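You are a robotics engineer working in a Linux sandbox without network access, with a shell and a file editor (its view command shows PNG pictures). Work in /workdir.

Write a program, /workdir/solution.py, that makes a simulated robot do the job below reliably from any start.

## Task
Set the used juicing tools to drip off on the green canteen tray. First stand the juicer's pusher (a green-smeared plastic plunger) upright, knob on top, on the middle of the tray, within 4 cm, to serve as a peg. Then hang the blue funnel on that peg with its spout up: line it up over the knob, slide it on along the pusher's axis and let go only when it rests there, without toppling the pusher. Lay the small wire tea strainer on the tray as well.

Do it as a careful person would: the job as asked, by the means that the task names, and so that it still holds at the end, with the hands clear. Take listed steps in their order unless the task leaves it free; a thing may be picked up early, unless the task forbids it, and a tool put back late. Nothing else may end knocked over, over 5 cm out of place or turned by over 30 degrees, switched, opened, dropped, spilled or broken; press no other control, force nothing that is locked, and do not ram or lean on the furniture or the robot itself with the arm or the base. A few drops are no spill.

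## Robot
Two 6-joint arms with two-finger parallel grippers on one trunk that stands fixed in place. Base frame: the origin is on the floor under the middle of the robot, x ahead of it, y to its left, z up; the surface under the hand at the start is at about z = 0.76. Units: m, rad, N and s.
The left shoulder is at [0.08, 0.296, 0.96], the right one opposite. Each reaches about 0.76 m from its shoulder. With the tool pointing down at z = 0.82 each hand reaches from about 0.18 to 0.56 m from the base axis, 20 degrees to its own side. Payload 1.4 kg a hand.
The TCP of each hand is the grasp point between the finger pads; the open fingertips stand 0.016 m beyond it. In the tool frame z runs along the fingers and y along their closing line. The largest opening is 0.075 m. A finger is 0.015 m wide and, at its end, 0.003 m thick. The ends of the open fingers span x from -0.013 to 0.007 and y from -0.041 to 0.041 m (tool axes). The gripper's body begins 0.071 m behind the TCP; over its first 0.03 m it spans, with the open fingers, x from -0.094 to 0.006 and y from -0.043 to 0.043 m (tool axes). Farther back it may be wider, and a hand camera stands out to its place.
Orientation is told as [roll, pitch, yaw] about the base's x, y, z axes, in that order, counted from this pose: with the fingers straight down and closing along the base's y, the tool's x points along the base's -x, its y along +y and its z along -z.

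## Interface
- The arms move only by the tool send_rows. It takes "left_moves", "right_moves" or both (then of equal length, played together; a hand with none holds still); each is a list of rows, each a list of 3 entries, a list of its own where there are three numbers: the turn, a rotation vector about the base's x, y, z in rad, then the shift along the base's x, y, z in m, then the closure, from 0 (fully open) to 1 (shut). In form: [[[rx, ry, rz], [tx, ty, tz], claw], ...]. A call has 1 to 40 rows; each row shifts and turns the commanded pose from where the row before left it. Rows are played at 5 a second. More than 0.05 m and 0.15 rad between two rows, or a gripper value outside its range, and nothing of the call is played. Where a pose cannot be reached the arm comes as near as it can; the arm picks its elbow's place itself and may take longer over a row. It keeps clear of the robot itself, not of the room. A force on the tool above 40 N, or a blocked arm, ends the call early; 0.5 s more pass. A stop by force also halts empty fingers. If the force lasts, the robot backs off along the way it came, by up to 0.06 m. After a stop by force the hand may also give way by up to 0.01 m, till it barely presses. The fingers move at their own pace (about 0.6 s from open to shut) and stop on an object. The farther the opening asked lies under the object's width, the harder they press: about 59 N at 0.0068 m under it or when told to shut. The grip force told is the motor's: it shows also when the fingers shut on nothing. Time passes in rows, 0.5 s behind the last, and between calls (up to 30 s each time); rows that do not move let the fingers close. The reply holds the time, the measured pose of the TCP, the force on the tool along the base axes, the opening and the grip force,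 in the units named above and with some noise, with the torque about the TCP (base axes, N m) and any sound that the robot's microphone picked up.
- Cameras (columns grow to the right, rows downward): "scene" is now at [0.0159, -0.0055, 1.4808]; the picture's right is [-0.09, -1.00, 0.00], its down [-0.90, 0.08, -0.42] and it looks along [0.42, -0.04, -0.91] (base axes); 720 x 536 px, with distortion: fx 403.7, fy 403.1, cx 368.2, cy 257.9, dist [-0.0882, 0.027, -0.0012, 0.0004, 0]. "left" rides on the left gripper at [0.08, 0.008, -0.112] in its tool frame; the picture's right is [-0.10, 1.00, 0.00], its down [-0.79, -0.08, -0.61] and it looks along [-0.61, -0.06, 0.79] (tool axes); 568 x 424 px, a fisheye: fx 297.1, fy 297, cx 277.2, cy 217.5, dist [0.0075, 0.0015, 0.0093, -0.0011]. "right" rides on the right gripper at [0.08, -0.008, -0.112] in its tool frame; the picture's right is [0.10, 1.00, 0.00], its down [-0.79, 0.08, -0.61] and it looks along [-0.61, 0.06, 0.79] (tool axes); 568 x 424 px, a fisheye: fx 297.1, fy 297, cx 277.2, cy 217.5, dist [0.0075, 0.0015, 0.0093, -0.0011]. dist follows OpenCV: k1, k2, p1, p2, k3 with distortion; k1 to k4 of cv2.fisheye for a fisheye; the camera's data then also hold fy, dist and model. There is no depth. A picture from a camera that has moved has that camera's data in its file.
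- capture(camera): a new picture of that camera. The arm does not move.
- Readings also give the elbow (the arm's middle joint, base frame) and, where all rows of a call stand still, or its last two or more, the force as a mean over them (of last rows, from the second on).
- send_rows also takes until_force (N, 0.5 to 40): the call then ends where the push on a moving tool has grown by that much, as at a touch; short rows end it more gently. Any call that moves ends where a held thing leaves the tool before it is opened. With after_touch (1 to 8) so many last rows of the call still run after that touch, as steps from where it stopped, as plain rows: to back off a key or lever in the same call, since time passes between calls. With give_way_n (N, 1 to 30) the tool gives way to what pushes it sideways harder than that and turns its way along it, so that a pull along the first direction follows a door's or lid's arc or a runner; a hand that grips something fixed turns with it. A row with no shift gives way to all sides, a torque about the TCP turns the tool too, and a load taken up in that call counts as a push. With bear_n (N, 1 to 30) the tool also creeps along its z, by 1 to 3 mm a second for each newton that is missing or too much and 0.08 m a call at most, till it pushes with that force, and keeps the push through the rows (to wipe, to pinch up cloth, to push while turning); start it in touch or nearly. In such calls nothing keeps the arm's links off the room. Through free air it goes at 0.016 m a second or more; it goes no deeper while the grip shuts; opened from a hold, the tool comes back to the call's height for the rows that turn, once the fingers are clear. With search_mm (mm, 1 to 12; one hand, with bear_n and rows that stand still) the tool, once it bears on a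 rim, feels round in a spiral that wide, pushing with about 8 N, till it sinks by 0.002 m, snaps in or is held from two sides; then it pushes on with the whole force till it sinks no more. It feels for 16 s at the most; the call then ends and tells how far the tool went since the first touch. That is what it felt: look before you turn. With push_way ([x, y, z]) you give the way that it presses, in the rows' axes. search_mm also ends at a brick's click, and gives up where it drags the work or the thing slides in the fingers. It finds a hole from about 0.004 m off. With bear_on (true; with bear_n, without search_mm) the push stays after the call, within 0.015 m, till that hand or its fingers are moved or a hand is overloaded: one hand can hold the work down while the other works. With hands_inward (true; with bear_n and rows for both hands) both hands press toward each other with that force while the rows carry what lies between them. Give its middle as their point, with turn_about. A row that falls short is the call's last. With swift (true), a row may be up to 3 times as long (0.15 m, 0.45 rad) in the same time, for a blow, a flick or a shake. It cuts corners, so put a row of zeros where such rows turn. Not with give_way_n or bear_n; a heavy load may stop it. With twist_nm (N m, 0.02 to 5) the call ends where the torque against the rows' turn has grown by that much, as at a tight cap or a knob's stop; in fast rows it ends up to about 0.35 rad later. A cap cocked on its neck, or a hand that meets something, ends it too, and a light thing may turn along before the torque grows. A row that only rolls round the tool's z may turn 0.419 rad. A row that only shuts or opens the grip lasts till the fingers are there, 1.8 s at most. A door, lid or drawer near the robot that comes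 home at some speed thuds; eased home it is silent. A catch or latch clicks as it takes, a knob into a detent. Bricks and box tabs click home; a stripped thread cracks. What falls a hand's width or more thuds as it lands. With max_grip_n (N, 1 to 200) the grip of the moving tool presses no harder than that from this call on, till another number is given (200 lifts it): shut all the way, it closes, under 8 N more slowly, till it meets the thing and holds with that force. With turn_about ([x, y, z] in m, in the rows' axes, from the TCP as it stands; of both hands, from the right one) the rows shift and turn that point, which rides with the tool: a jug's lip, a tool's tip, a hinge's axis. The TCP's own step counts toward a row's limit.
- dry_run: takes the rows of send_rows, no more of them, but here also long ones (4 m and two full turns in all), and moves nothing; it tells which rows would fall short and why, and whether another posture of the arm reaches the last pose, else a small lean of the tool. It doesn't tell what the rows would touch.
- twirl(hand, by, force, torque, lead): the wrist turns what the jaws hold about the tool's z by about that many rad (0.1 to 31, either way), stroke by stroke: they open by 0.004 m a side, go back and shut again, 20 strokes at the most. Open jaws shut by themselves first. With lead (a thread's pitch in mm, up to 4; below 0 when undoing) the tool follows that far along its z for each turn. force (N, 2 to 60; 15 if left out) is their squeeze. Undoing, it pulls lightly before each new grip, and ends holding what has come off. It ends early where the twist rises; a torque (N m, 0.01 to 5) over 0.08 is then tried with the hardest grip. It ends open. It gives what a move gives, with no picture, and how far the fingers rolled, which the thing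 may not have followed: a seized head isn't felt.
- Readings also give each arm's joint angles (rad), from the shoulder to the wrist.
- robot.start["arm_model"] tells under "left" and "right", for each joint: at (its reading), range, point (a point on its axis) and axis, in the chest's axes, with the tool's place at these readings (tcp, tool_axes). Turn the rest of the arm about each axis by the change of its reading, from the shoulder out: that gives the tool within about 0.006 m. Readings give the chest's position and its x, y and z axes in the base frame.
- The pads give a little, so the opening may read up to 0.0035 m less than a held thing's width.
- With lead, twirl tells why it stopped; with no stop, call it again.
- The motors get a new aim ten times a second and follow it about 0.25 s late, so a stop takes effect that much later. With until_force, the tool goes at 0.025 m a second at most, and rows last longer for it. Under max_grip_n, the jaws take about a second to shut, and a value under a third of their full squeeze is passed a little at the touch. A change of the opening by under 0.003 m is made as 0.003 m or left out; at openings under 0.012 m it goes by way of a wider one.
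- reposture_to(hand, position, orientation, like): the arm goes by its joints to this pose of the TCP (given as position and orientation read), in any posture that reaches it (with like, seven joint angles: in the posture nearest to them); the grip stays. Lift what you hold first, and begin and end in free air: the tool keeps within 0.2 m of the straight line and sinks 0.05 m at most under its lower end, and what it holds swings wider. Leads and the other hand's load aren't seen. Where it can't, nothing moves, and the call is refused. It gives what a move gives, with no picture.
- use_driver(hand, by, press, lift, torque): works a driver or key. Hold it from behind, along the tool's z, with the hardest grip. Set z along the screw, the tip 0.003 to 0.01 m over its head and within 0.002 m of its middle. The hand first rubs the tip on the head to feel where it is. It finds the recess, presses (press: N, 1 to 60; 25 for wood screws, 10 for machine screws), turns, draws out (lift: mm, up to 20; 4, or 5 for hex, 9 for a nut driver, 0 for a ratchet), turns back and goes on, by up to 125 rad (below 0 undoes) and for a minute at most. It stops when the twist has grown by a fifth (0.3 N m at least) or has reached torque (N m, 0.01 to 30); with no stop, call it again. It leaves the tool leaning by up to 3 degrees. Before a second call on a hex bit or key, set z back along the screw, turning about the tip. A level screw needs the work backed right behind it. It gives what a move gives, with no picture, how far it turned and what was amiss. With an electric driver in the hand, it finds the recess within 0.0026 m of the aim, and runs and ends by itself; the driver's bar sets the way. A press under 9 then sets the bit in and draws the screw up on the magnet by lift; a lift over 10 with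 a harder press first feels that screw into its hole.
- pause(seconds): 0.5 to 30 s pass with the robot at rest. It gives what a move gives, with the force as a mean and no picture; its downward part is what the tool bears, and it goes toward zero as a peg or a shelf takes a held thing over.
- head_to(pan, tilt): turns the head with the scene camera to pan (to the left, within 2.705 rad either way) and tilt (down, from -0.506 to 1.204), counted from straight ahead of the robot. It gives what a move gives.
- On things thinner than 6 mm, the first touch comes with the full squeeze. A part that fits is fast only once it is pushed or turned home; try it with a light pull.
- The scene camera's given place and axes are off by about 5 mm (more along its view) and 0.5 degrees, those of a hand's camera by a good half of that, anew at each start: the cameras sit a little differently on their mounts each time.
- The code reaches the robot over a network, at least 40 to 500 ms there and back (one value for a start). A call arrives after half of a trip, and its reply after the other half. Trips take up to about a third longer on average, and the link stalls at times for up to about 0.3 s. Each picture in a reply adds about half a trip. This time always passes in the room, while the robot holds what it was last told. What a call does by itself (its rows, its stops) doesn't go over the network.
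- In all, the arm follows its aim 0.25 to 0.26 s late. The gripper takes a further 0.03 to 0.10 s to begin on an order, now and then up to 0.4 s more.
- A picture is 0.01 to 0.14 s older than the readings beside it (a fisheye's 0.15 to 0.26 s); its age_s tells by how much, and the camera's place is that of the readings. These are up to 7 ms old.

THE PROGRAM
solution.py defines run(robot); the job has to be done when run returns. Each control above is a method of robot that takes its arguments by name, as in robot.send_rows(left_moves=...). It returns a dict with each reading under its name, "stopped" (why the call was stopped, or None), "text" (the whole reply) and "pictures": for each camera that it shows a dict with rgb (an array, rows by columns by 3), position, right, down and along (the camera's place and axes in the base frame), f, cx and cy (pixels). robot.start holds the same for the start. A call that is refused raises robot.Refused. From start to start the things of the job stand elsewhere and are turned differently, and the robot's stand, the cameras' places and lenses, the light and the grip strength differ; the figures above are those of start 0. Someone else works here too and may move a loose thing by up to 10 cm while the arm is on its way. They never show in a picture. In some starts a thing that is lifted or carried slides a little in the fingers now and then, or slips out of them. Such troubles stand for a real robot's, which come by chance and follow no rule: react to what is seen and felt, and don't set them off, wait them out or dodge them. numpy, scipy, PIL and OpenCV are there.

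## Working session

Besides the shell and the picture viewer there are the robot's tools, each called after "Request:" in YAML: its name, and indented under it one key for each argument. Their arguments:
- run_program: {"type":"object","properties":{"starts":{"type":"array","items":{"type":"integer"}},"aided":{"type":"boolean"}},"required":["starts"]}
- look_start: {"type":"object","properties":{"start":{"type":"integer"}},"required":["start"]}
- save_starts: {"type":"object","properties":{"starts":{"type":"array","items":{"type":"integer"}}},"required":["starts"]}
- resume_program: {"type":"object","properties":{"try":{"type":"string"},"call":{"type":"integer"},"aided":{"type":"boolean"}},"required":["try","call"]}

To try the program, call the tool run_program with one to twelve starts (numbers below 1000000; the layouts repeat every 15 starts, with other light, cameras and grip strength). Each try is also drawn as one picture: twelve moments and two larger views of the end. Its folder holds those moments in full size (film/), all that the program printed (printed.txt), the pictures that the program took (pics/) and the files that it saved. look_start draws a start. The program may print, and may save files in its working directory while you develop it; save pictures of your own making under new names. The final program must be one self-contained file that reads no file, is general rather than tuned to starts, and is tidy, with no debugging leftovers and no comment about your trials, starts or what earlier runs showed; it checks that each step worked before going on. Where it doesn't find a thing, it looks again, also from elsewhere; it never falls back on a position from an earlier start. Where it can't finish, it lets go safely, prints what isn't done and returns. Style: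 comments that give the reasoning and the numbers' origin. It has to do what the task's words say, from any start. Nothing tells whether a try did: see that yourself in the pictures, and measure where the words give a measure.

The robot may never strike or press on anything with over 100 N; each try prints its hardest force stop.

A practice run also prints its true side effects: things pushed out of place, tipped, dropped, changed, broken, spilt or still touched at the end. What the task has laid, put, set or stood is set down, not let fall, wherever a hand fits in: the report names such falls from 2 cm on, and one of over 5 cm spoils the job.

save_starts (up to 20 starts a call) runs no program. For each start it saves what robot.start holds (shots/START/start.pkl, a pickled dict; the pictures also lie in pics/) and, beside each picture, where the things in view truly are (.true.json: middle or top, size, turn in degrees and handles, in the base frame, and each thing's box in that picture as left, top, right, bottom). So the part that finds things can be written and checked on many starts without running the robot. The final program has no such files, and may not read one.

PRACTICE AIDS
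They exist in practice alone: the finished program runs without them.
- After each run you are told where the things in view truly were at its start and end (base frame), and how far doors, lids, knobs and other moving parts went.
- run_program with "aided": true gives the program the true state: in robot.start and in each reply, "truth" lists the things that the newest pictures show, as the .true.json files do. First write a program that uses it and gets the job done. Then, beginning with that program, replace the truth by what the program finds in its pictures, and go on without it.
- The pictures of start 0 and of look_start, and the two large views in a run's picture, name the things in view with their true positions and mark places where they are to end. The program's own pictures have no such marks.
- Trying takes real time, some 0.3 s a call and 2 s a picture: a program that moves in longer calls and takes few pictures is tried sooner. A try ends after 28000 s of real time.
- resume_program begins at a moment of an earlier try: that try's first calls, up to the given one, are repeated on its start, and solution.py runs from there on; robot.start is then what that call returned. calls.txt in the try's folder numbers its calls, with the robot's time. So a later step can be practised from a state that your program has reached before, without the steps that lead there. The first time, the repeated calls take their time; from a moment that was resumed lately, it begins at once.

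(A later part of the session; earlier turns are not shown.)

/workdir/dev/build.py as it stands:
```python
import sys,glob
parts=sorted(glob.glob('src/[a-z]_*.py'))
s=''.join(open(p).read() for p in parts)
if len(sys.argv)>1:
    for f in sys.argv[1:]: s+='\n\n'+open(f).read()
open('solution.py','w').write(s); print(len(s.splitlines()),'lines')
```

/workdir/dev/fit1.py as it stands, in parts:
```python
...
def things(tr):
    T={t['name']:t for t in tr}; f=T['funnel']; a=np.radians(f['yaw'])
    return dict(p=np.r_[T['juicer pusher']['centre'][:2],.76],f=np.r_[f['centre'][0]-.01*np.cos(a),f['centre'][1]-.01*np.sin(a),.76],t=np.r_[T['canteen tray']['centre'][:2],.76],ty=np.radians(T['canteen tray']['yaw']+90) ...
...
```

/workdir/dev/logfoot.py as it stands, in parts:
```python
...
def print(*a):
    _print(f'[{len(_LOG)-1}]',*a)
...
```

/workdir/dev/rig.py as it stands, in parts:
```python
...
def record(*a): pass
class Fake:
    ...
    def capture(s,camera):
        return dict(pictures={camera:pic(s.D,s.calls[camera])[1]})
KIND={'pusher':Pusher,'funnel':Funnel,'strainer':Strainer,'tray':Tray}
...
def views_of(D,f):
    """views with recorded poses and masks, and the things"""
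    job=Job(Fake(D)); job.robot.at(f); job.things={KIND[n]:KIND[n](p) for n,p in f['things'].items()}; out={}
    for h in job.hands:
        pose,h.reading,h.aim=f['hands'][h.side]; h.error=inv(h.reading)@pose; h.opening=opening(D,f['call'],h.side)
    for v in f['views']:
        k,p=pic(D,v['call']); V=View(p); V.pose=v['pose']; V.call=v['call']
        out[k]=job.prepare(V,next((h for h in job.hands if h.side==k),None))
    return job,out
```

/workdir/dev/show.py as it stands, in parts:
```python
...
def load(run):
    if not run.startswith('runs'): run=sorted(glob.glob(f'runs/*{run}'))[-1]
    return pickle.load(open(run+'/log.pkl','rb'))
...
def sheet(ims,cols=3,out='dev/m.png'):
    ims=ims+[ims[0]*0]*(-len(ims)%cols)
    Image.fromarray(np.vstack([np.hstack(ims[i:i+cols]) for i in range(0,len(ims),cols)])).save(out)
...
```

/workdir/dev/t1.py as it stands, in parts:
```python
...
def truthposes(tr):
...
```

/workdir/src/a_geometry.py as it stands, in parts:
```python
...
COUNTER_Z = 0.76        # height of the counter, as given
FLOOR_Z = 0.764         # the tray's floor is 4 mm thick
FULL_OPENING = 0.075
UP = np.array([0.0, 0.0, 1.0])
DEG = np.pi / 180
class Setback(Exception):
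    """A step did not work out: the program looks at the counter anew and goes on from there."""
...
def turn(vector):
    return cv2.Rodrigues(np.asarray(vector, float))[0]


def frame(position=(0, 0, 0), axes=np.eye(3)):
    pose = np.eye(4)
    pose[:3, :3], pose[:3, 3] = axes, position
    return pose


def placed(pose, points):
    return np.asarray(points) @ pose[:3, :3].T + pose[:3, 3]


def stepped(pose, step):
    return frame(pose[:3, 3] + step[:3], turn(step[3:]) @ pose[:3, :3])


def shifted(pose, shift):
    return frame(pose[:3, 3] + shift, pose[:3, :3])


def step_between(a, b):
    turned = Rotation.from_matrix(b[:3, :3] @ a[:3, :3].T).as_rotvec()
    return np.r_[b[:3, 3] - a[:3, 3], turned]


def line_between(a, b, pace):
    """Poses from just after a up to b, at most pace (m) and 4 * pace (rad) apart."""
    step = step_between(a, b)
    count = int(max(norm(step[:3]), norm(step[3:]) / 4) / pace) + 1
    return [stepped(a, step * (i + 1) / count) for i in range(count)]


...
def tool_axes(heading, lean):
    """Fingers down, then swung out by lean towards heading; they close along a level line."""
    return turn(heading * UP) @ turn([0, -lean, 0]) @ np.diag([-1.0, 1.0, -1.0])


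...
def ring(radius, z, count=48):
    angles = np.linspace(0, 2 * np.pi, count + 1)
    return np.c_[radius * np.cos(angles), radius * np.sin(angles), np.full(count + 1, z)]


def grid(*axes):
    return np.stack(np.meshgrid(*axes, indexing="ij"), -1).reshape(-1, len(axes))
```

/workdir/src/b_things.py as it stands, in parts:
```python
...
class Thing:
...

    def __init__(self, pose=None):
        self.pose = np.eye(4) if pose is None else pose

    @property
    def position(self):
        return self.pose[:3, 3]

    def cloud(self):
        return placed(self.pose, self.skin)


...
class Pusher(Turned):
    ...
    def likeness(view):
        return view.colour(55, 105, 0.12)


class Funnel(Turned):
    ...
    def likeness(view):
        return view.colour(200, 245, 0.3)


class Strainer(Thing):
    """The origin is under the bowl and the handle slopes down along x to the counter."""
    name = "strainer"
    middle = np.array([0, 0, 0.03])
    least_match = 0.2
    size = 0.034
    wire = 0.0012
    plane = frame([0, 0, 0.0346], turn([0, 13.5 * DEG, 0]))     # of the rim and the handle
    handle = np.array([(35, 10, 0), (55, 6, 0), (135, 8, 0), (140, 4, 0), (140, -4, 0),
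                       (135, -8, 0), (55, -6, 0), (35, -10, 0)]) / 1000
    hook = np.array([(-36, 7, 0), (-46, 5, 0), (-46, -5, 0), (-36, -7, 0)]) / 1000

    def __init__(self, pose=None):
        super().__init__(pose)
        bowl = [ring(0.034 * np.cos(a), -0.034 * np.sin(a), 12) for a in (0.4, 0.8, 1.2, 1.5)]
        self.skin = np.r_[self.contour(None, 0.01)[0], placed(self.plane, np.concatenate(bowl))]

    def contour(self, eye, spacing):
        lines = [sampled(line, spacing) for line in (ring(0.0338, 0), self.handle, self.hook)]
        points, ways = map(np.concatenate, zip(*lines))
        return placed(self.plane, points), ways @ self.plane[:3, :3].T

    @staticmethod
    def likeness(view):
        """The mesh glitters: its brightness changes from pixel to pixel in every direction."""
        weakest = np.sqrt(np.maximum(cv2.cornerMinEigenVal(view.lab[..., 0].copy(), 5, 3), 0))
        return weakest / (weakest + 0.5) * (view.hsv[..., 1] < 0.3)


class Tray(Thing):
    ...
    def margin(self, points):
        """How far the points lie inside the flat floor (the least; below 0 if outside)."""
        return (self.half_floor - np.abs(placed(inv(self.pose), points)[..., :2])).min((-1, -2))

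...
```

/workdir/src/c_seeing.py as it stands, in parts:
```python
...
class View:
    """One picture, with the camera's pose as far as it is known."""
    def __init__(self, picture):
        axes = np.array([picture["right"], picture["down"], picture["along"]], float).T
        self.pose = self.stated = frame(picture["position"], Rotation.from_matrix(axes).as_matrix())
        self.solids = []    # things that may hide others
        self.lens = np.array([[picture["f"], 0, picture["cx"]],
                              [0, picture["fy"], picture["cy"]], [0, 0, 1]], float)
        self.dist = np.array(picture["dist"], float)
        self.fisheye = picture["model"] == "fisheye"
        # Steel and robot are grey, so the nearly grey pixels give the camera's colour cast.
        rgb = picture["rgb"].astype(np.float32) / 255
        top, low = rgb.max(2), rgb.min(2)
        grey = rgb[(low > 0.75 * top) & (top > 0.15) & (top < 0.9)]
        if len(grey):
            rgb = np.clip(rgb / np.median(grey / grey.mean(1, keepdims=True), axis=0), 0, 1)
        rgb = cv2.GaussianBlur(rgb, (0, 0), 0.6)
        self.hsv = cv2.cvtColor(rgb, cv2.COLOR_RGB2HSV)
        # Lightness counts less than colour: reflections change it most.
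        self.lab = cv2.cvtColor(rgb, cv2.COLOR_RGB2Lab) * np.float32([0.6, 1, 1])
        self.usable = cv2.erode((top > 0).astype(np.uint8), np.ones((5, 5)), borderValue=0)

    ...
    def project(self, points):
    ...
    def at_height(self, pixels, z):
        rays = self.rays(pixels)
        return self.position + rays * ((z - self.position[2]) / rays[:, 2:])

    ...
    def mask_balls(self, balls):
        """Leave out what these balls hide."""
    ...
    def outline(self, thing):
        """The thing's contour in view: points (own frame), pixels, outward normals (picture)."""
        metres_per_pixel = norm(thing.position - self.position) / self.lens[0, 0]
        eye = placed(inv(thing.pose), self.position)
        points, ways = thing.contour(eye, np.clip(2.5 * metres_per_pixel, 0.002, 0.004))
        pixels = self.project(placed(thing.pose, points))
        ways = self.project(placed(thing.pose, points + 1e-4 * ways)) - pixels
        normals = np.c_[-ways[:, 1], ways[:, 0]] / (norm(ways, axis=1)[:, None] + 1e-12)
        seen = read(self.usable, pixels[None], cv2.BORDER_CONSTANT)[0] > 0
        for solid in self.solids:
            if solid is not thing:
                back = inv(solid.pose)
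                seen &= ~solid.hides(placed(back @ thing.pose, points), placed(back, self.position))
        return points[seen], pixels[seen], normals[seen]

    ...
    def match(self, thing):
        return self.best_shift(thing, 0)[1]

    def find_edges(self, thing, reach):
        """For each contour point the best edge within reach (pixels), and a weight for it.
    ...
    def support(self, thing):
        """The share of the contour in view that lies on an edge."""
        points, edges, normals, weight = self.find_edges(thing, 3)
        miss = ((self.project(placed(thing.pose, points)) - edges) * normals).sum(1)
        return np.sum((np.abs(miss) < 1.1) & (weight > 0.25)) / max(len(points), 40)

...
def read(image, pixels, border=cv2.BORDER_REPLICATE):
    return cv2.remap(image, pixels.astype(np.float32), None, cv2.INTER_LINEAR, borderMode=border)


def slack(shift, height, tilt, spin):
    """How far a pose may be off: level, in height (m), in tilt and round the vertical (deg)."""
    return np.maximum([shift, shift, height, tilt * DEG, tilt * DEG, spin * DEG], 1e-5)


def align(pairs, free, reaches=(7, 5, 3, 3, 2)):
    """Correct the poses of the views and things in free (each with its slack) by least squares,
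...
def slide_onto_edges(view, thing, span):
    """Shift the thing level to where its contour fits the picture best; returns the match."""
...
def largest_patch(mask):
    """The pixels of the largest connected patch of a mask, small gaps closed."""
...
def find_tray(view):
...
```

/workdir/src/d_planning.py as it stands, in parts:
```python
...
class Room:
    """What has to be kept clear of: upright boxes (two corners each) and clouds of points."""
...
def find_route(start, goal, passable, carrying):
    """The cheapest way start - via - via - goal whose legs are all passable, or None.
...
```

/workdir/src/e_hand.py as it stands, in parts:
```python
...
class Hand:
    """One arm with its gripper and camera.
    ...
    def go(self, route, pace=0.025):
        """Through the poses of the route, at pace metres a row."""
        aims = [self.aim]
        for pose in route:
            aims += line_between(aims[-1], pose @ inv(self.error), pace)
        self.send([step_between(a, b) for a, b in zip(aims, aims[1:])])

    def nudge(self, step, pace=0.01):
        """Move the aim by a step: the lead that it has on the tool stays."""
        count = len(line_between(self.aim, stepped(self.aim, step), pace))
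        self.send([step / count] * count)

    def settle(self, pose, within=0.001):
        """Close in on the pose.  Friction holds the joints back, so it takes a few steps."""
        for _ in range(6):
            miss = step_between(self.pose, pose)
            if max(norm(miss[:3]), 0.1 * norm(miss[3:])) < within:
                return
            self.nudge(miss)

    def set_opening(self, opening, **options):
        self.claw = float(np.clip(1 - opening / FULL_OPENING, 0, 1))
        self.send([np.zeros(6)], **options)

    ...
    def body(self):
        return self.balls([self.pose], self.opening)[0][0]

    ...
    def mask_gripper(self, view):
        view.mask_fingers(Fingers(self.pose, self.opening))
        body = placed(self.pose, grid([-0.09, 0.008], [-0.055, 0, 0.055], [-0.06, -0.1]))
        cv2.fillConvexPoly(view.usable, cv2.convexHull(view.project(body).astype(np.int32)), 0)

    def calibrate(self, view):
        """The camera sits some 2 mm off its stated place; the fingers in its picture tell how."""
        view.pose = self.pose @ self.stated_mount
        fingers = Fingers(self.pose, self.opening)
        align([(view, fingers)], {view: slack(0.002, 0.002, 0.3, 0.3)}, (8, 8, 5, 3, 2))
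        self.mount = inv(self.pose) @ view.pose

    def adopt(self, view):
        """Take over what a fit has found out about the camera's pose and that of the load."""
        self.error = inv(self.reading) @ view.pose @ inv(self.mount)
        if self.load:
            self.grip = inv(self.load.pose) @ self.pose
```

View /workdir/dev/m.png

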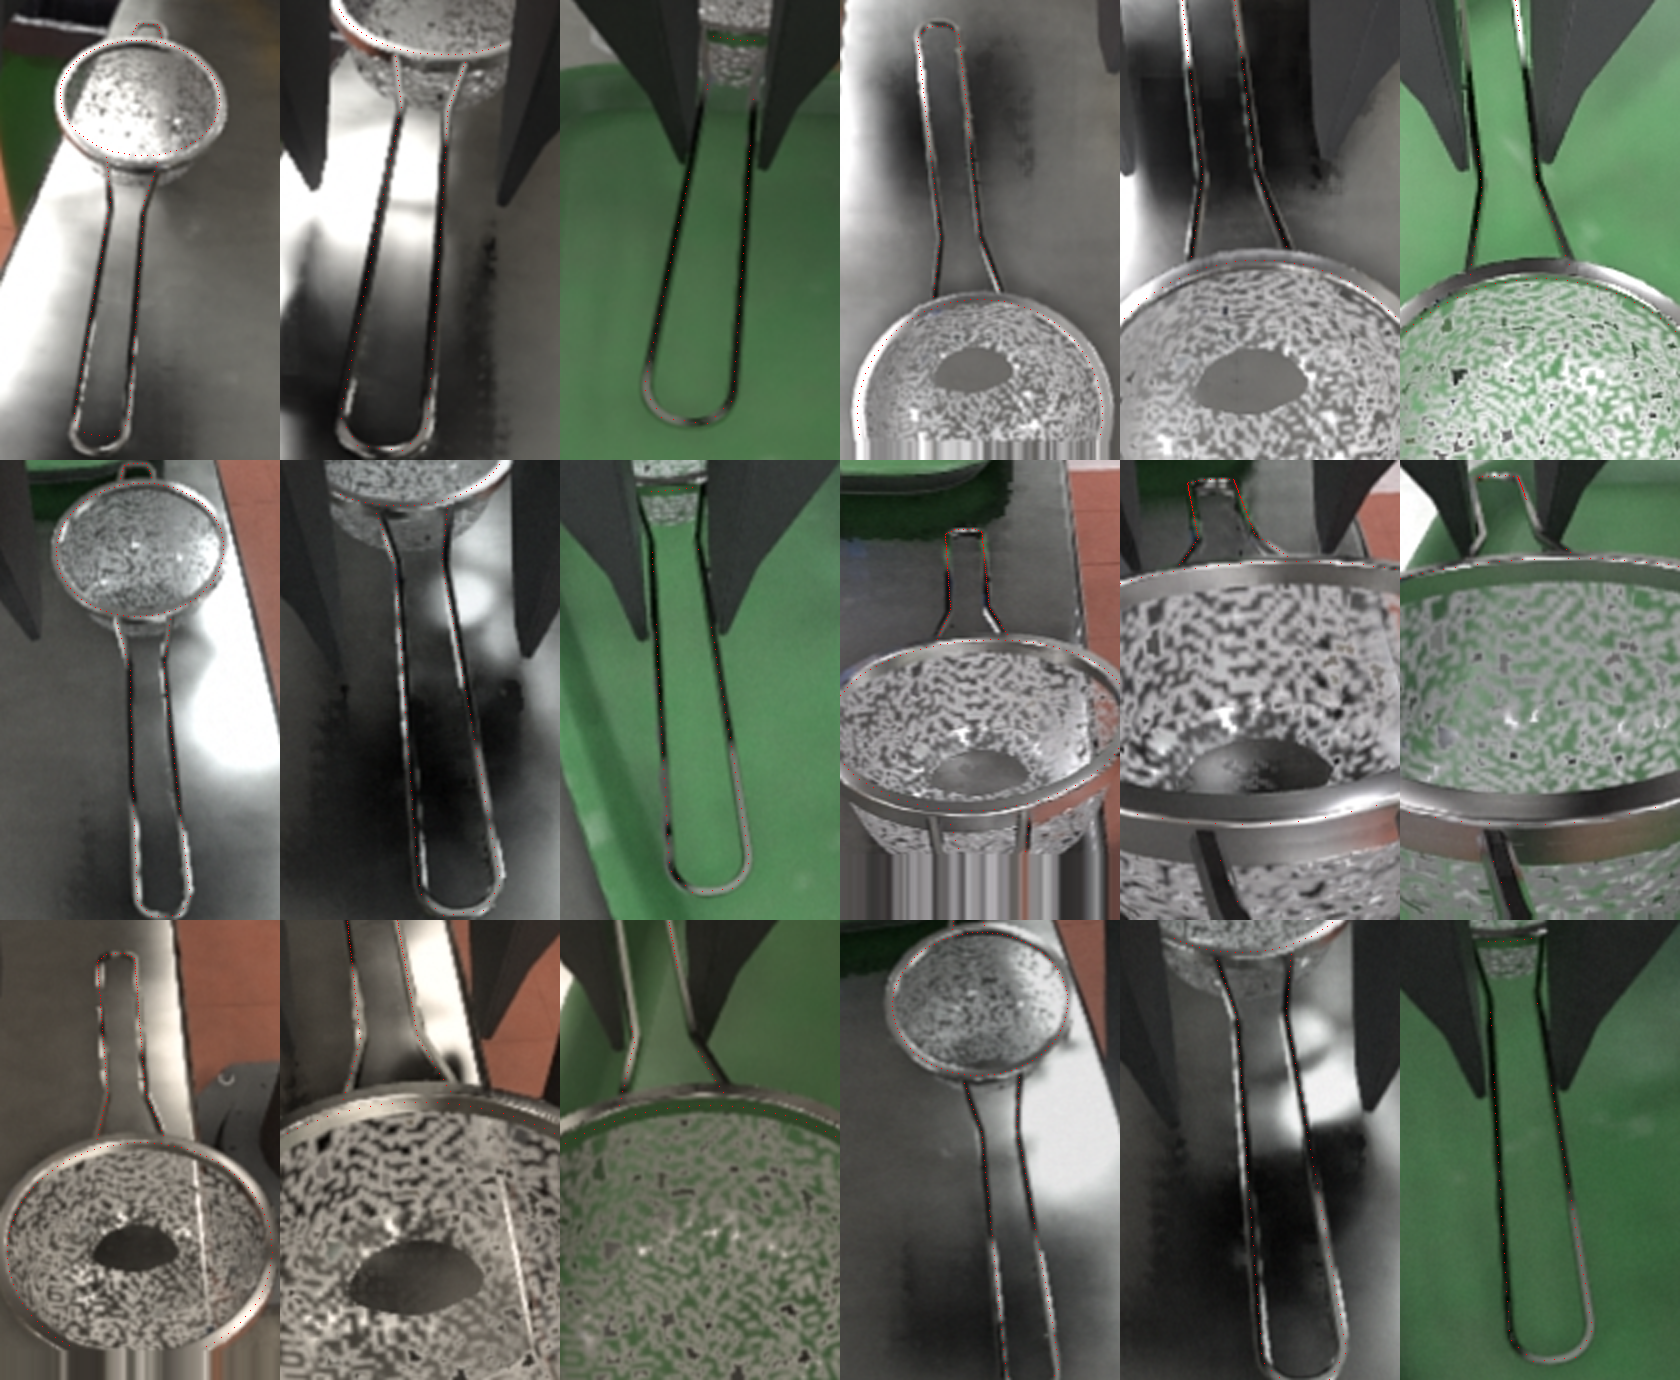

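```bash
cd /workdir && cat > dev/t6.py <<'E'
exec(open('dev/rig.py').read())
from scipy.optimize import least_squares
def lines(q):
    r,dz,rw,kx,kw,ex,ew,hx,hw,hz=q/1000
    a=np.linspace(0,np.pi,7)
    end=np.c_[ex-ew+ew*np.sin(a),ew*np.cos(a),0*a]
    hook=np.c_[-(hx-hw+hw*np.sin(a)),hw*np.cos(a),0*a+hz]
    return [ring(r,dz),np.r_[[(.035,rw,0),(kx,kw,0)],end,[(kx,-kw,0),(.035,-rw,0)]],np.r_[[(-.035,hw,hz)],hook,[(-.035,-hw,hz)]]]
def pts(q):
    P=[];W=[]
    for L,ns in zip(lines(q),([2]*48,[8,28]+[1]*6+[28,8],[2]+[1]*6+[2])):
        for a,b,n in zip(L,L[1:],ns):
            P.append(a+(b-a)*((np.arange(n)+.5)/n)[:,None]); W.append(np.tile((b-a)/norm(b-a),(n,1)))
    return placed(Strainer.plane,np.concatenate(P)),np.concatenate(W)@Strainer.plane[:3,:3].T
q=np.array([33.8,1.5,10,55,6,140,8,46,7,0.]); q0=q.copy()
class S(Strainer):
    def contour(s,eye,sp): return pts(q)
items=[]
for run in sorted(glob.glob('runs/005*')):
    D=load(run)
    for f in D['fits']:
        if f['tag']=='look strainer':
            job,V=views_of(D,f); v=list(V.values())[0]; v.solids=[]; v.hsv=None; items.append((v,S(f['things']['strainer'])))
for it in range(7):
    H=np.diag(1/np.array([.01,3,3,5,3,5,3,5,3,3])**2); g=H@(q0-q); ms=[]
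    for v,t in items:
        align([(v,t)],{t:slack(.005,.005,2,3)},(6,4,3,2) if it<3 else (3,2))
        p,e,n,w=v.find_edges(t,4 if it<3 else 2); idx=cKDTree(pts(q)[0]).query(p)[1]
        res=lambda q,s:((v.project(placed(stepped(t.pose,s),pts(q)[0][idx]))-e)*n).sum(1)
        r=res(q,np.zeros(6)); A=np.array([(res(q+.01*d,np.zeros(6))-r)/.01 for d in np.eye(10)]).T; B=np.array([(res(q,1e-5*d)-r)/1e-5 for d in np.eye(6)]).T
        W=w**2/(1+r**2); K=inv(B.T@(B*W[:,None])+np.diag(slack(.005,.005,2,3)**-2.)); C=A.T@(B*W[:,None])
        H+=A.T@(A*W[:,None])-C@K@C.T; g-=A.T@(W*r)-C@K@(B.T@(W*r)); ms.append((v.match(t),v.support(t)))
    q=q+np.linalg.solve(H,g); print(q.round(1),np.mean(ms,0).round(3))
ims=[]
for v,t in items[0::2][:18]:
    px=v.outline(t)[1]; c=(px.min(0)+px.max(0))/2; Z=2
    im=cv2.resize(cv2.getRectSubPix(np.dstack([(v.lab[...,0]*4.2).astype(np.uint8)]*3),(140,200),tuple(map(float,c))),None,fx=Z,fy=Z,interpolation=cv2.INTER_CUBIC)
    for x in (px-c+[69.5,99.5]+.5)*Z:
        if 0<=x[0]<im.shape[1] and 0<=x[1]<im.shape[0]: im[int(x[1]),int(x[0])]=(255,0,0)
    ims.append(im[::-1,::-1])
sheet(ims,6)
E
time python3 dev/t6.py
```

```text
[ 33.8   1.    9.9  55.1   6.1 140.3   7.9  45.8   7.   -0.5] [0.615 0.794]
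[ 33.8   0.7   9.9  55.1   6.1 140.1   7.9  45.7   7.   -1.1] [0.627 0.803]
[ 33.8   0.4   9.8  55.1   6.1 139.9   7.9  45.7   7.1  -1.5] [0.632 0.813]
[ 33.8   0.2   9.8  55.1   6.1 139.6   7.9  45.8   7.1  -1.9] [0.638 0.823]
[ 33.8   0.1   9.8  55.1   6.1 139.4   7.9  45.8   7.1  -2.1] [0.639 0.826]
[ 33.8   0.1   9.8  55.    6.1 139.3   7.9  45.7   7.1  -2.2] [0.64  0.829]
[ 33.8   0.1   9.8  55.    6.1 139.2   7.9  45.7   7.1  -2.2] [0.64  0.827]
real	0m16.797s
user	0m16.549s
sys	0m0.366s
```

```bash
cd /workdir && python3 - <<'E'
p='src/b_things.py'; s=open(p).read()
a=s.index('    handle = np.array([(35, 10'); b=s.index('    def __init__(self, pose=None):\n        super().__init__(pose)\n        bowl')
s=s[:a]+'''    bend = ring(1, 0, 12)[:7, [1, 0, 2]]                        # half a circle, bulging along x
    handle = np.r_[[(35, 9.8, 0), (55, 6.1, 0)], 7.9 * bend + (131.3, 0, 0),
                   [(55, -6.1, 0), (35, -9.8, 0)]] / 1000
    hook = (-7.1 * bend - (38.6, 0, 2.2)) / 1000

'''+s[b:]
open(p,'w').write(s)
p='src/e_hand.py'; s=open(p).read()
s=s.replace('''        aims = [self.aim]
        for pose in route:
            aims += line_between(aims[-1], pose @ inv(self.error), pace)
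''','''        aims, sag = [self.aim], 0.006 * UP * bool(self.load)
        for pose in route:
            aims += line_between(aims[-1], shifted(pose @ inv(self.error), sag), pace)
''')
s=s.replace("within=0.001)","within=0.0015)")
open(p,'w').write(s)
E
rm src/f_job.py
cat > src/f_scene.py <<'E'
# ---------------------------------------------------------------------------------------------
# What is known about the counter

class Scene:
    """The things and the obstacles, in the frame that the head camera sets."""

    def __init__(self, robot, hands):
        self.robot, self.hands = robot, hands
        self.head_error = np.eye(4)
        self.things = {}
        self.boxes = []

    def view(self, owner=None):
        """A new picture from a hand's camera or else the head's, with the robot masked out."""
        if owner:
            view = owner.view()
        else:
            view = View(self.robot.capture(camera="scene")["pictures"]["scene"])
            view.pose = view.stated @ self.head_error
        return self.prepare(view, owner)

    def prepare(self, view, owner):
        for hand in self.hands:
            if hand is owner:
                hand.mask_gripper(view)
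            else:
                view.mask_balls(hand.body() * [1, 1, 1, 1.15])
        view.things = self.things
        return view

    def survey(self):
        """Find everything, with all three cameras."""
        head, *lookouts = views = [self.view(owner) for owner in (None, *self.hands)]
        tray = self.things[Tray] = find_tray(head)
        cameras = {view: slack(0.01, 0.01, 3, 3) for view in lookouts}
        align([(view, tray) for view in lookouts], cameras, (45, 45, 20, 8, 8, 4))
        cameras[head] = slack(0.005, 0.008, 0.5, 0.5)
        free = cameras | {tray: slack(0.02, 0, 0, 5)}
        align([(view, tray) for view in views], free, (5, 3))
        for kind in (Funnel, Pusher, Strainer):
            thing = self.search(kind, views)
            if thing:
                free[thing] = slack(0.01, 0, 0, 5 * (kind is Strainer))
        align([(view, thing) for view in views for thing in self.things.values()], free, (12, 6, 4, 3, 2))
        self.head_error = inv(head.stated) @ head.pose
        for hand, view in zip(self.hands, lookouts):
            hand.adopt(view)
        if not self.boxes:
            x, y = tray.position[:2]
            near, right = head.at_height(largest_patch(Pusher.likeness(head)), 0.91)[:, :2].min(0)
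            self.boxes = [[(x + 0.195, -1, 0), (2, y + 0.2, 1.15)],
                          [(x - 0.14, -1, 0), (2, y - 0.24, 1.18)],
                          [(near - 0.02, right - 0.02, 0), (near + 0.3, right + 0.2, 1.0)]]
            dbg('lid', round(near - x, 3), round(right - y, 3))
        record('survey', views, self.things.values(), self.hands)

    def search(self, kind, views):
        def evidence(thing):
            align([(view, thing) for view in views], {thing: slack(0.02, 0, 0, 8 * (kind is Strainer))}, (10, 5, 3, 2))
            matches = [view.match(thing) for view in views]
            dbg('evidence', kind.name, thing.position.round(3), np.round(matches, 2))
            return np.mean(sorted(matches)[1:])

        known = self.things.pop(kind, None)
        if known and evidence(known) > kind.least_match:
            self.things[kind] = known
            return known
        for view in (views[1:] + views[:1] if kind is Strainer else views):
            spins = np.arange(0, 360, 8) * DEG if kind is Strainer else [0]
            guesses = [kind(frame(point - kind.middle, turn(spin * UP)))
                       for point in candidates(view, kind, 6) for spin in spins]
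            matches = [slide_onto_edges(view, guess, 9 if kind is Strainer else 15) for guess in guesses]
            if guesses and evidence(best := guesses[np.argmax(matches)]) > kind.least_match:
                self.things[kind] = best
                return best
        return None

    def watch(self, hand, thing):
        """Measure the hand against the thing that it is about to take; returns the match."""
        view = self.view(hand)
        align([(view, seen) for seen in (thing, self.things[Tray])],
              {view: slack(0.005, 0.005, 1.5, 1.5), thing: slack(0.01, 0, 0, 5 * isinstance(thing, Strainer))},
              (36, 12, 6, 4, 3, 2))
        record('watch ' + thing.name, [view], self.things.values(), self.hands)
        match = view.match(thing)
        if match > thing.least_match:
            hand.adopt(view)
        return match

    def follow(self, hand):
        """Measure the load in the hand, and both against the tray and the peg."""
        load, tray, pusher = hand.load, self.things[Tray], self.things[Pusher]
        other = next(other for other in self.hands if other is not hand)
        own, head, witness = views = [self.view(owner) for owner in (hand, None, other)]
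        loose = slack(0.008, 0.008, 4, 4 * isinstance(load, Strainer))
        align([(own, load)], {load: loose}, (36, 12, 6, 4, 3))
        free = {own: slack(0.008, 0.008, 1.5, 1.5), witness: slack(0.004, 0.004, 1, 1),
                tray: slack(0.005, 0, 0, 1), load: loose}
        if isinstance(load, Funnel):
            free[pusher] = slack(0.003, 0, 0, 0)
        align([(view, thing) for view in views for thing in (tray, load, pusher) if thing in free], free,
              (18, 18, 8, 5, 3, 2))
        hand.adopt(own)
        other.adopt(witness)
        record('follow ' + load.name, views, self.things.values(), self.hands)
        return own.match(load)

    def room(self, hand, *without):
        other = next(other for other in self.hands if other is not hand).body()
        boxes = np.stack([other[:, :3] - other[:, 3:], other[:, :3] + other[:, 3:]], 1)
        return Room([*self.boxes, *boxes], [t for t in self.things.values() if t not in without])


E
cat > src/g_job.py <<'E'
# ---------------------------------------------------------------------------------------------
# The job

class Job:
    def __init__(self, robot):
        self.robot = robot
        self.hands = [Hand(robot, side) for side in ("left", "right")]
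        self.scene = Scene(robot, self.hands)
        self.things = self.scene.things

    def parked(self, hand):
        if hand.side == "left":
            return frame([0.25, 0.35, 1.07], tool_axes(-25 * DEG, 18 * DEG))
        return frame([0.24, -0.24, 1.07], tool_axes(25 * DEG, 28 * DEG))

    def clear_view(self):
        for hand in self.hands:
            ups = [frame([*hand.pose[:2, 3], max(hand.pose[2, 3], 1.05)], tool_axes(0, lean))
                   for lean in np.arange(10, 70, 5) * DEG]
            spare = hand.balls(ups, FULL_OPENING)[1]
            hand.go([ups[np.argmax(np.minimum(spare, 0.01))], self.parked(hand)])
            hand.calibrate(hand.view())

    # -- planning

    def merit(self, hand, poses, opening, room):
        """The least of the gaps and of the reach to spare, for each pose."""
        balls, spare = hand.balls(poses, opening)
        over_counter = (balls[..., 2] - balls[..., 3]).min(1) - COUNTER_Z
        return np.min([room.gaps(balls).min(1), spare, 6 * over_counter], axis=0)

    def travel(self, hand, goal):
        load = hand.load
        room = self.scene.room(hand, load)
        carried = np.zeros((0, 4))
        if load:
            points = placed(inv(hand.grip), load.skin[::3])
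            carried = np.c_[points, np.zeros(len(points))]

        def gaps(poses):
            balls, spare = hand.balls(poses, hand.opening, carried)
            return np.c_[np.minimum(room.gaps(balls), balls[..., 2] - balls[..., 3] - COUNTER_Z),
                         spare + 0.02]

        start = hand.pose
        needed = np.minimum(gaps([start, goal]).min(0) - 0.003, 0.03)
        route = find_route(start, goal,
                           lambda a, b: (gaps(line_between(a, b, 0.012)) >= needed).all(), bool(load))
        if route is None:
            raise Setback("no way")
        dbg('route', [p[:3, 3].round(3).tolist() for p in route], needed.min().round(3))
        hand.go(route)

    def hover(self, thing, grip, share=1):
        """On the way in to a grip: at first with all of the hand above the thing's top."""
        pose = thing.pose @ grip
        rise = thing.cloud()[:, 2].max() + 0.055 - pose[2, 3]
        return shifted(pose, share * (rise * UP - 0.055 * pose[:3, 2] * [1, 1, 0]))

    def choose(self, thing, grips, places, rise, opening):
        plans = []
        for hand in self.hands:
            room = self.scene.room(hand, thing)
            taking = np.min([self.merit(hand, [self.hover(thing, grip, share) for grip in grips], opening, room)
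                             for share in (0, 1)], axis=0)
            room = self.scene.room(hand, thing, self.things[Pusher] if isinstance(thing, Funnel) else None)
            for grip, take in zip(grips, taking):
                if take > 0:
                    poses = np.array(places) @ grip
                    putting = np.min([self.merit(hand, frame(up * UP) @ poses, opening, room) for up in (0, rise)], axis=0)
                    turning = Rotation.from_matrix(poses[:, :3, :3] @ (thing.pose @ grip)[:3, :3].T).magnitude()
                    worth = (np.minimum(putting, min(take, 0.03)) + 0.05 * (np.minimum(putting, 0.06) + min(take, 0.06))
                             - 0.001 * turning - 0.008 * grip[2, 2] + 0.004 * (hand.side == "left"))
                    k = np.argmax(worth)
                    if putting[k] > 0:
                        plans.append((worth[k], take, putting[k], hand, grip, places[k]))
        if not plans:
            raise Setback(f"no way to reach the {thing.name}")
        _, take, put, hand, grip, place = max(plans, key=lambda plan: plan[0])
        dbg('plan', hand.side, round(take, 3), round(put, 3), 'lean', round(np.arccos(-grip[2, 2]) / DEG),
            'head', round(np.arctan2(*-(thing.pose @ grip)[:2, 1] * [1, -1]) / DEG), round(np.arctan2(*-(place @ grip)[:2, 1] * [1, -1]) / DEG))
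        return hand, grip, place

    # -- doing

    def pick(self, hand, thing, grip, opening):
        self.travel(hand, self.hover(thing, grip))
        hand.set_opening(opening)
        for share in (0.6, 0.25, 0, 0):
            match = self.scene.watch(hand, thing)
            dbg('match', round(match, 2))
            if match < thing.least_match:
                hand.nudge(np.r_[0.06 * share * UP, 0, 0, 0])
                raise Setback(f"the {thing.name} is not where it was")
            hand.settle(self.hover(thing, grip, share), 0.005 if share else 0.0015)
        hand.set_opening(0)
        dbg('width', hand.opening)
        hand.load, hand.grip = thing, inv(thing.pose) @ hand.pose
        hand.settle(shifted(hand.pose, 0.042 * UP), 0.005)
        self.check_load(hand)

    def check_load(self, hand):
        before = hand.grip
        if hand.opening < 0.005:
            raise Setback(f"the {hand.load.name} has slipped out")
        match = self.scene.follow(hand)
        dbg('load match', round(match, 2), 'width', hand.opening, 'slid', (1000 * step_between(before, hand.grip)).round(0))
        if match < hand.load.least_match:
            dbg('LOW MATCH')

    def lower(self, hand, rest_z):
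        hand.nudge(np.r_[min(rest_z + 0.006 - hand.load.position[2], 0) * UP, 0, 0, 0])
        lags, heights = [], []
        for k in range(20):
            heights.append(hand.load.position[2] - rest_z)
            lags.append(hand.reading[2, 3] - hand.aim[2, 3])
            if k > 2 and lags[-1] > max(lags[:-3]) + 0.0045 and heights[-1] < 0.007:
                break
            hand.nudge(np.r_[-0.002 * UP, 0, 0, 0])
        dbg('lowered', (1000 * np.array(heights)).round(1).tolist(), 'width', hand.opening)
        hand.nudge(np.r_[0.003 * UP, 0, 0, 0])

    def release(self, hand, opening):
        hand.set_opening(opening)
        hand.load = None
        hand.nudge(np.r_[0.05 * UP - 0.04 * hand.pose[:3, 2] * [1, 1, 0], 0, 0, 0])

    def upright_grips(self, height):
        return [frame(height * UP, tool_axes(h, lean))
                for h in np.arange(-80, 81, 10) * DEG for lean in np.arange(35, 76, 5) * DEG]

    def bring(self, hand, target, heights):
        self.travel(hand, shifted(target(), heights[0] * UP) @ hand.grip)
        for height in heights:
            self.check_load(hand)
            hand.settle(shifted(target(), height * UP) @ hand.grip, 0.003 if height > heights[-1] else 0.0015)

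    def stand_pusher(self):
        pusher, tray = self.things[Pusher], self.things[Tray]
        spins = [turn(spin * UP) for spin in np.arange(-90, 91, 10) * DEG]
        places = [frame([*tray.position[:2], FLOOR_Z], spin) for spin in spins]
        hand, grip, place = self.choose(pusher, self.upright_grips(0.14), places, 0.04, 0.06)
        self.pick(hand, pusher, grip, 0.06)
        self.bring(hand, lambda: frame([*tray.position[:2], FLOOR_Z], place[:3, :3]), (0.035, 0.018))
        self.lower(hand, FLOOR_Z)
        self.release(hand, 0.06)
        pusher.pose = frame([*pusher.position[:2], FLOOR_Z])

    def hang_funnel(self):
        pusher, funnel = self.things[Pusher], self.things[Funnel]
        spins = [turn(spin * UP) for spin in np.arange(-90, 91, 10) * DEG]
        places = [frame(pusher.position + 0.0875 * UP, spin) for spin in spins]
        hand, grip, place = self.choose(funnel, self.upright_grips(0.093), places, 0.09, 0.045)
        self.pick(hand, funnel, grip, 0.045)
        self.bring(hand, lambda: frame(pusher.position + 0.0875 * UP, place[:3, :3]), (0.09, 0.045, 0.018))
        self.lower(hand, FLOOR_Z + 0.0875)
        self.release(hand, 0.045)
        funnel.pose = frame(pusher.position + 0.0875 * UP, funnel.pose[:3, :3])

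    def lay_strainer(self):
        strainer, tray = self.things[Strainer], self.things[Tray]
        grips = [frame(placed(strainer.plane, [0.068, 0, 0]) + 0.004 * UP, tool_axes(h, lean))
                 for h in (0, np.pi) for lean in np.arange(-10, 31, 10) * DEG]
        places = [tray.pose @ frame([x, y, FLOOR_Z - COUNTER_Z], turn(spin * UP))
                  for x, y, spin in grid(np.arange(-0.09, 0.091, 0.015), np.arange(-0.15, 0.151, 0.015), np.arange(0, 360, 15) * DEG)]
        peg = self.things[Pusher].position
        points = np.array([placed(place, strainer.skin) for place in places])
        good = (tray.margin(points) > 0.008) & (norm(points[..., :2] - peg[:2], axis=2).min(1) > 0.08)
        places = [place for place, ok in zip(places, good) if ok]
        hand, grip, place = self.choose(strainer, grips, places, 0.04, 0.045)
        dbg('place', step_between(tray.pose, place).round(3))
        self.pick(hand, strainer, grip, 0.045)
        self.bring(hand, lambda: place, (0.035, 0.018))
        self.lower(hand, FLOOR_Z)
        self.release(hand, 0.035)
        strainer.pose = place

    def next_step(self):
        for kind in (Pusher, Funnel, Strainer):
            if kind not in self.things:
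                raise Setback(f"the {kind.name} was not found")
        tray, pusher, funnel, strainer = (self.things[kind] for kind in (Tray, Pusher, Funnel, Strainer))
        if norm((pusher.position - tray.position)[:2]) > 0.03:
            return self.stand_pusher
        if norm(funnel.position - pusher.position - 0.0875 * UP) > 0.02:
            return self.hang_funnel
        if tray.margin(strainer.cloud()) < -0.015:
            return self.lay_strainer
        return None


def run(robot):
    job = Job(robot)
    job.clear_view()
    for attempt in range(7):
        try:
            job.scene.survey()
            step = job.next_step()
            if step is None:
                return
            step()
        except Setback as setback:
            print(setback)
        for hand in job.hands:
            if norm(hand.pose[:3, 3] - job.parked(hand)[:3, 3]) > 0.04:
                hand.load = None
                job.travel(hand, job.parked(hand))
                hand.set_opening(FULL_OPENING)
    print("not done")
E
python3 - <<'E'
p='/workdir/src/c_seeing.py'; s=open(p).read()
s=s.replace("self.solids = []    # things that may hide others","self.things = {}    # those that may hide one another")
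s=s.replace('''        for solid in self.solids:
            if solid is not thing:''','''        for solid in self.things.values():
            if isinstance(solid, Turned) and solid is not thing:''')
open(p,'w').write(s)
p='/workdir/dev/rig.py'; s=open(p).read()
s=s.replace("job.things={KIND[n]:KIND[n](p) for n,p in f['things'].items()}","job.things.update({KIND[n]:KIND[n](p) for n,p in f['things'].items()})").replace("job.prepare","job.scene.prepare")
open(p,'w').write(s)
E
cat > dev/t7.py <<'E'
exec(open('dev/rig.py').read())
def dbg(*a): print('   ',*a)
for run in sorted(glob.glob('runs/005*'))[:2]:
    D=load(run); f=D['fits'][0]; job,V=views_of(D,f); job.things.clear()
    for h in job.hands: h.error=np.eye(4); h.calibrate(h.view())
    t0=time.time(); job.scene.survey(); T=truthposes(D['log'][f['call']][2]['truth'])
    print(run,' '.join(f"{t.name[0]}{(1e3*(t.position-T[t.name][:3,3])).round(0)}" for t in job.things.values() if t.name in T),round(time.time()-t0,1))
    job.pick=lambda *a:1/0
    for s in(job.stand_pusher,job.hang_funnel,job.lay_strainer):
        t0=time.time()
        try: s()
        except ZeroDivisionError: print(round(time.time()-t0,1))
        if s==job.stand_pusher: job.things[Pusher].pose=frame([*job.things[Tray].position[:2],FLOOR_Z])
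        if s==job.hang_funnel: job.things[Funnel].pose=frame([*job.things[Tray].position[:2],FLOOR_Z+.0875])
E
python3 dev/t7.py; python3 dev/build.py dev/logfoot.py
```

```text
    evidence funnel [0.366 0.183 0.76 ] [0.7  0.69 0.73]
    evidence pusher [0.538 0.151 0.76 ] [0.67 0.58 0.75]
    evidence strainer [0.234 0.252 0.76 ] [0.13 0.24 0.32]
    lid -0.049 0.433
runs/005_start0 f[-4.  3.  0.] p[-4.  3.  0.] s[-4.  4.  0.] 1.8
    plan left 0.046 0.059 lean 40 head 10 -30
0.6
    plan left 0.058 0.062 lean 50 head 30 -40
0.6
    plan left 0.044 0.031 lean 10 head -85 15
    place [-0.015  0.12   0.004 -0.     0.     0.262]
0.7
    evidence funnel [0.412 0.23  0.76 ] [0.71 0.76 0.69]
    evidence pusher [0.692 0.215 0.76 ] [0.66 0.7  0.  ]
    evidence strainer [0.302 0.266 0.76 ] [0.08 0.49 0.09]
    lid -0.051 0.433
runs/005_start1 f[-1. -1.  0.] p[-2. -1.  0.] s[-1. -1. -0.] 1.8
    plan left 0.05 0.076 lean 55 head 0 0
0.2
    plan left 0.056 0.059 lean 50 head 30 -40
0.7
    plan left 0.024 0.031 lean 10 head 96 30
    place [-0.075  0.105  0.004 -0.     0.     0.524]
0.9
1084 lines
```

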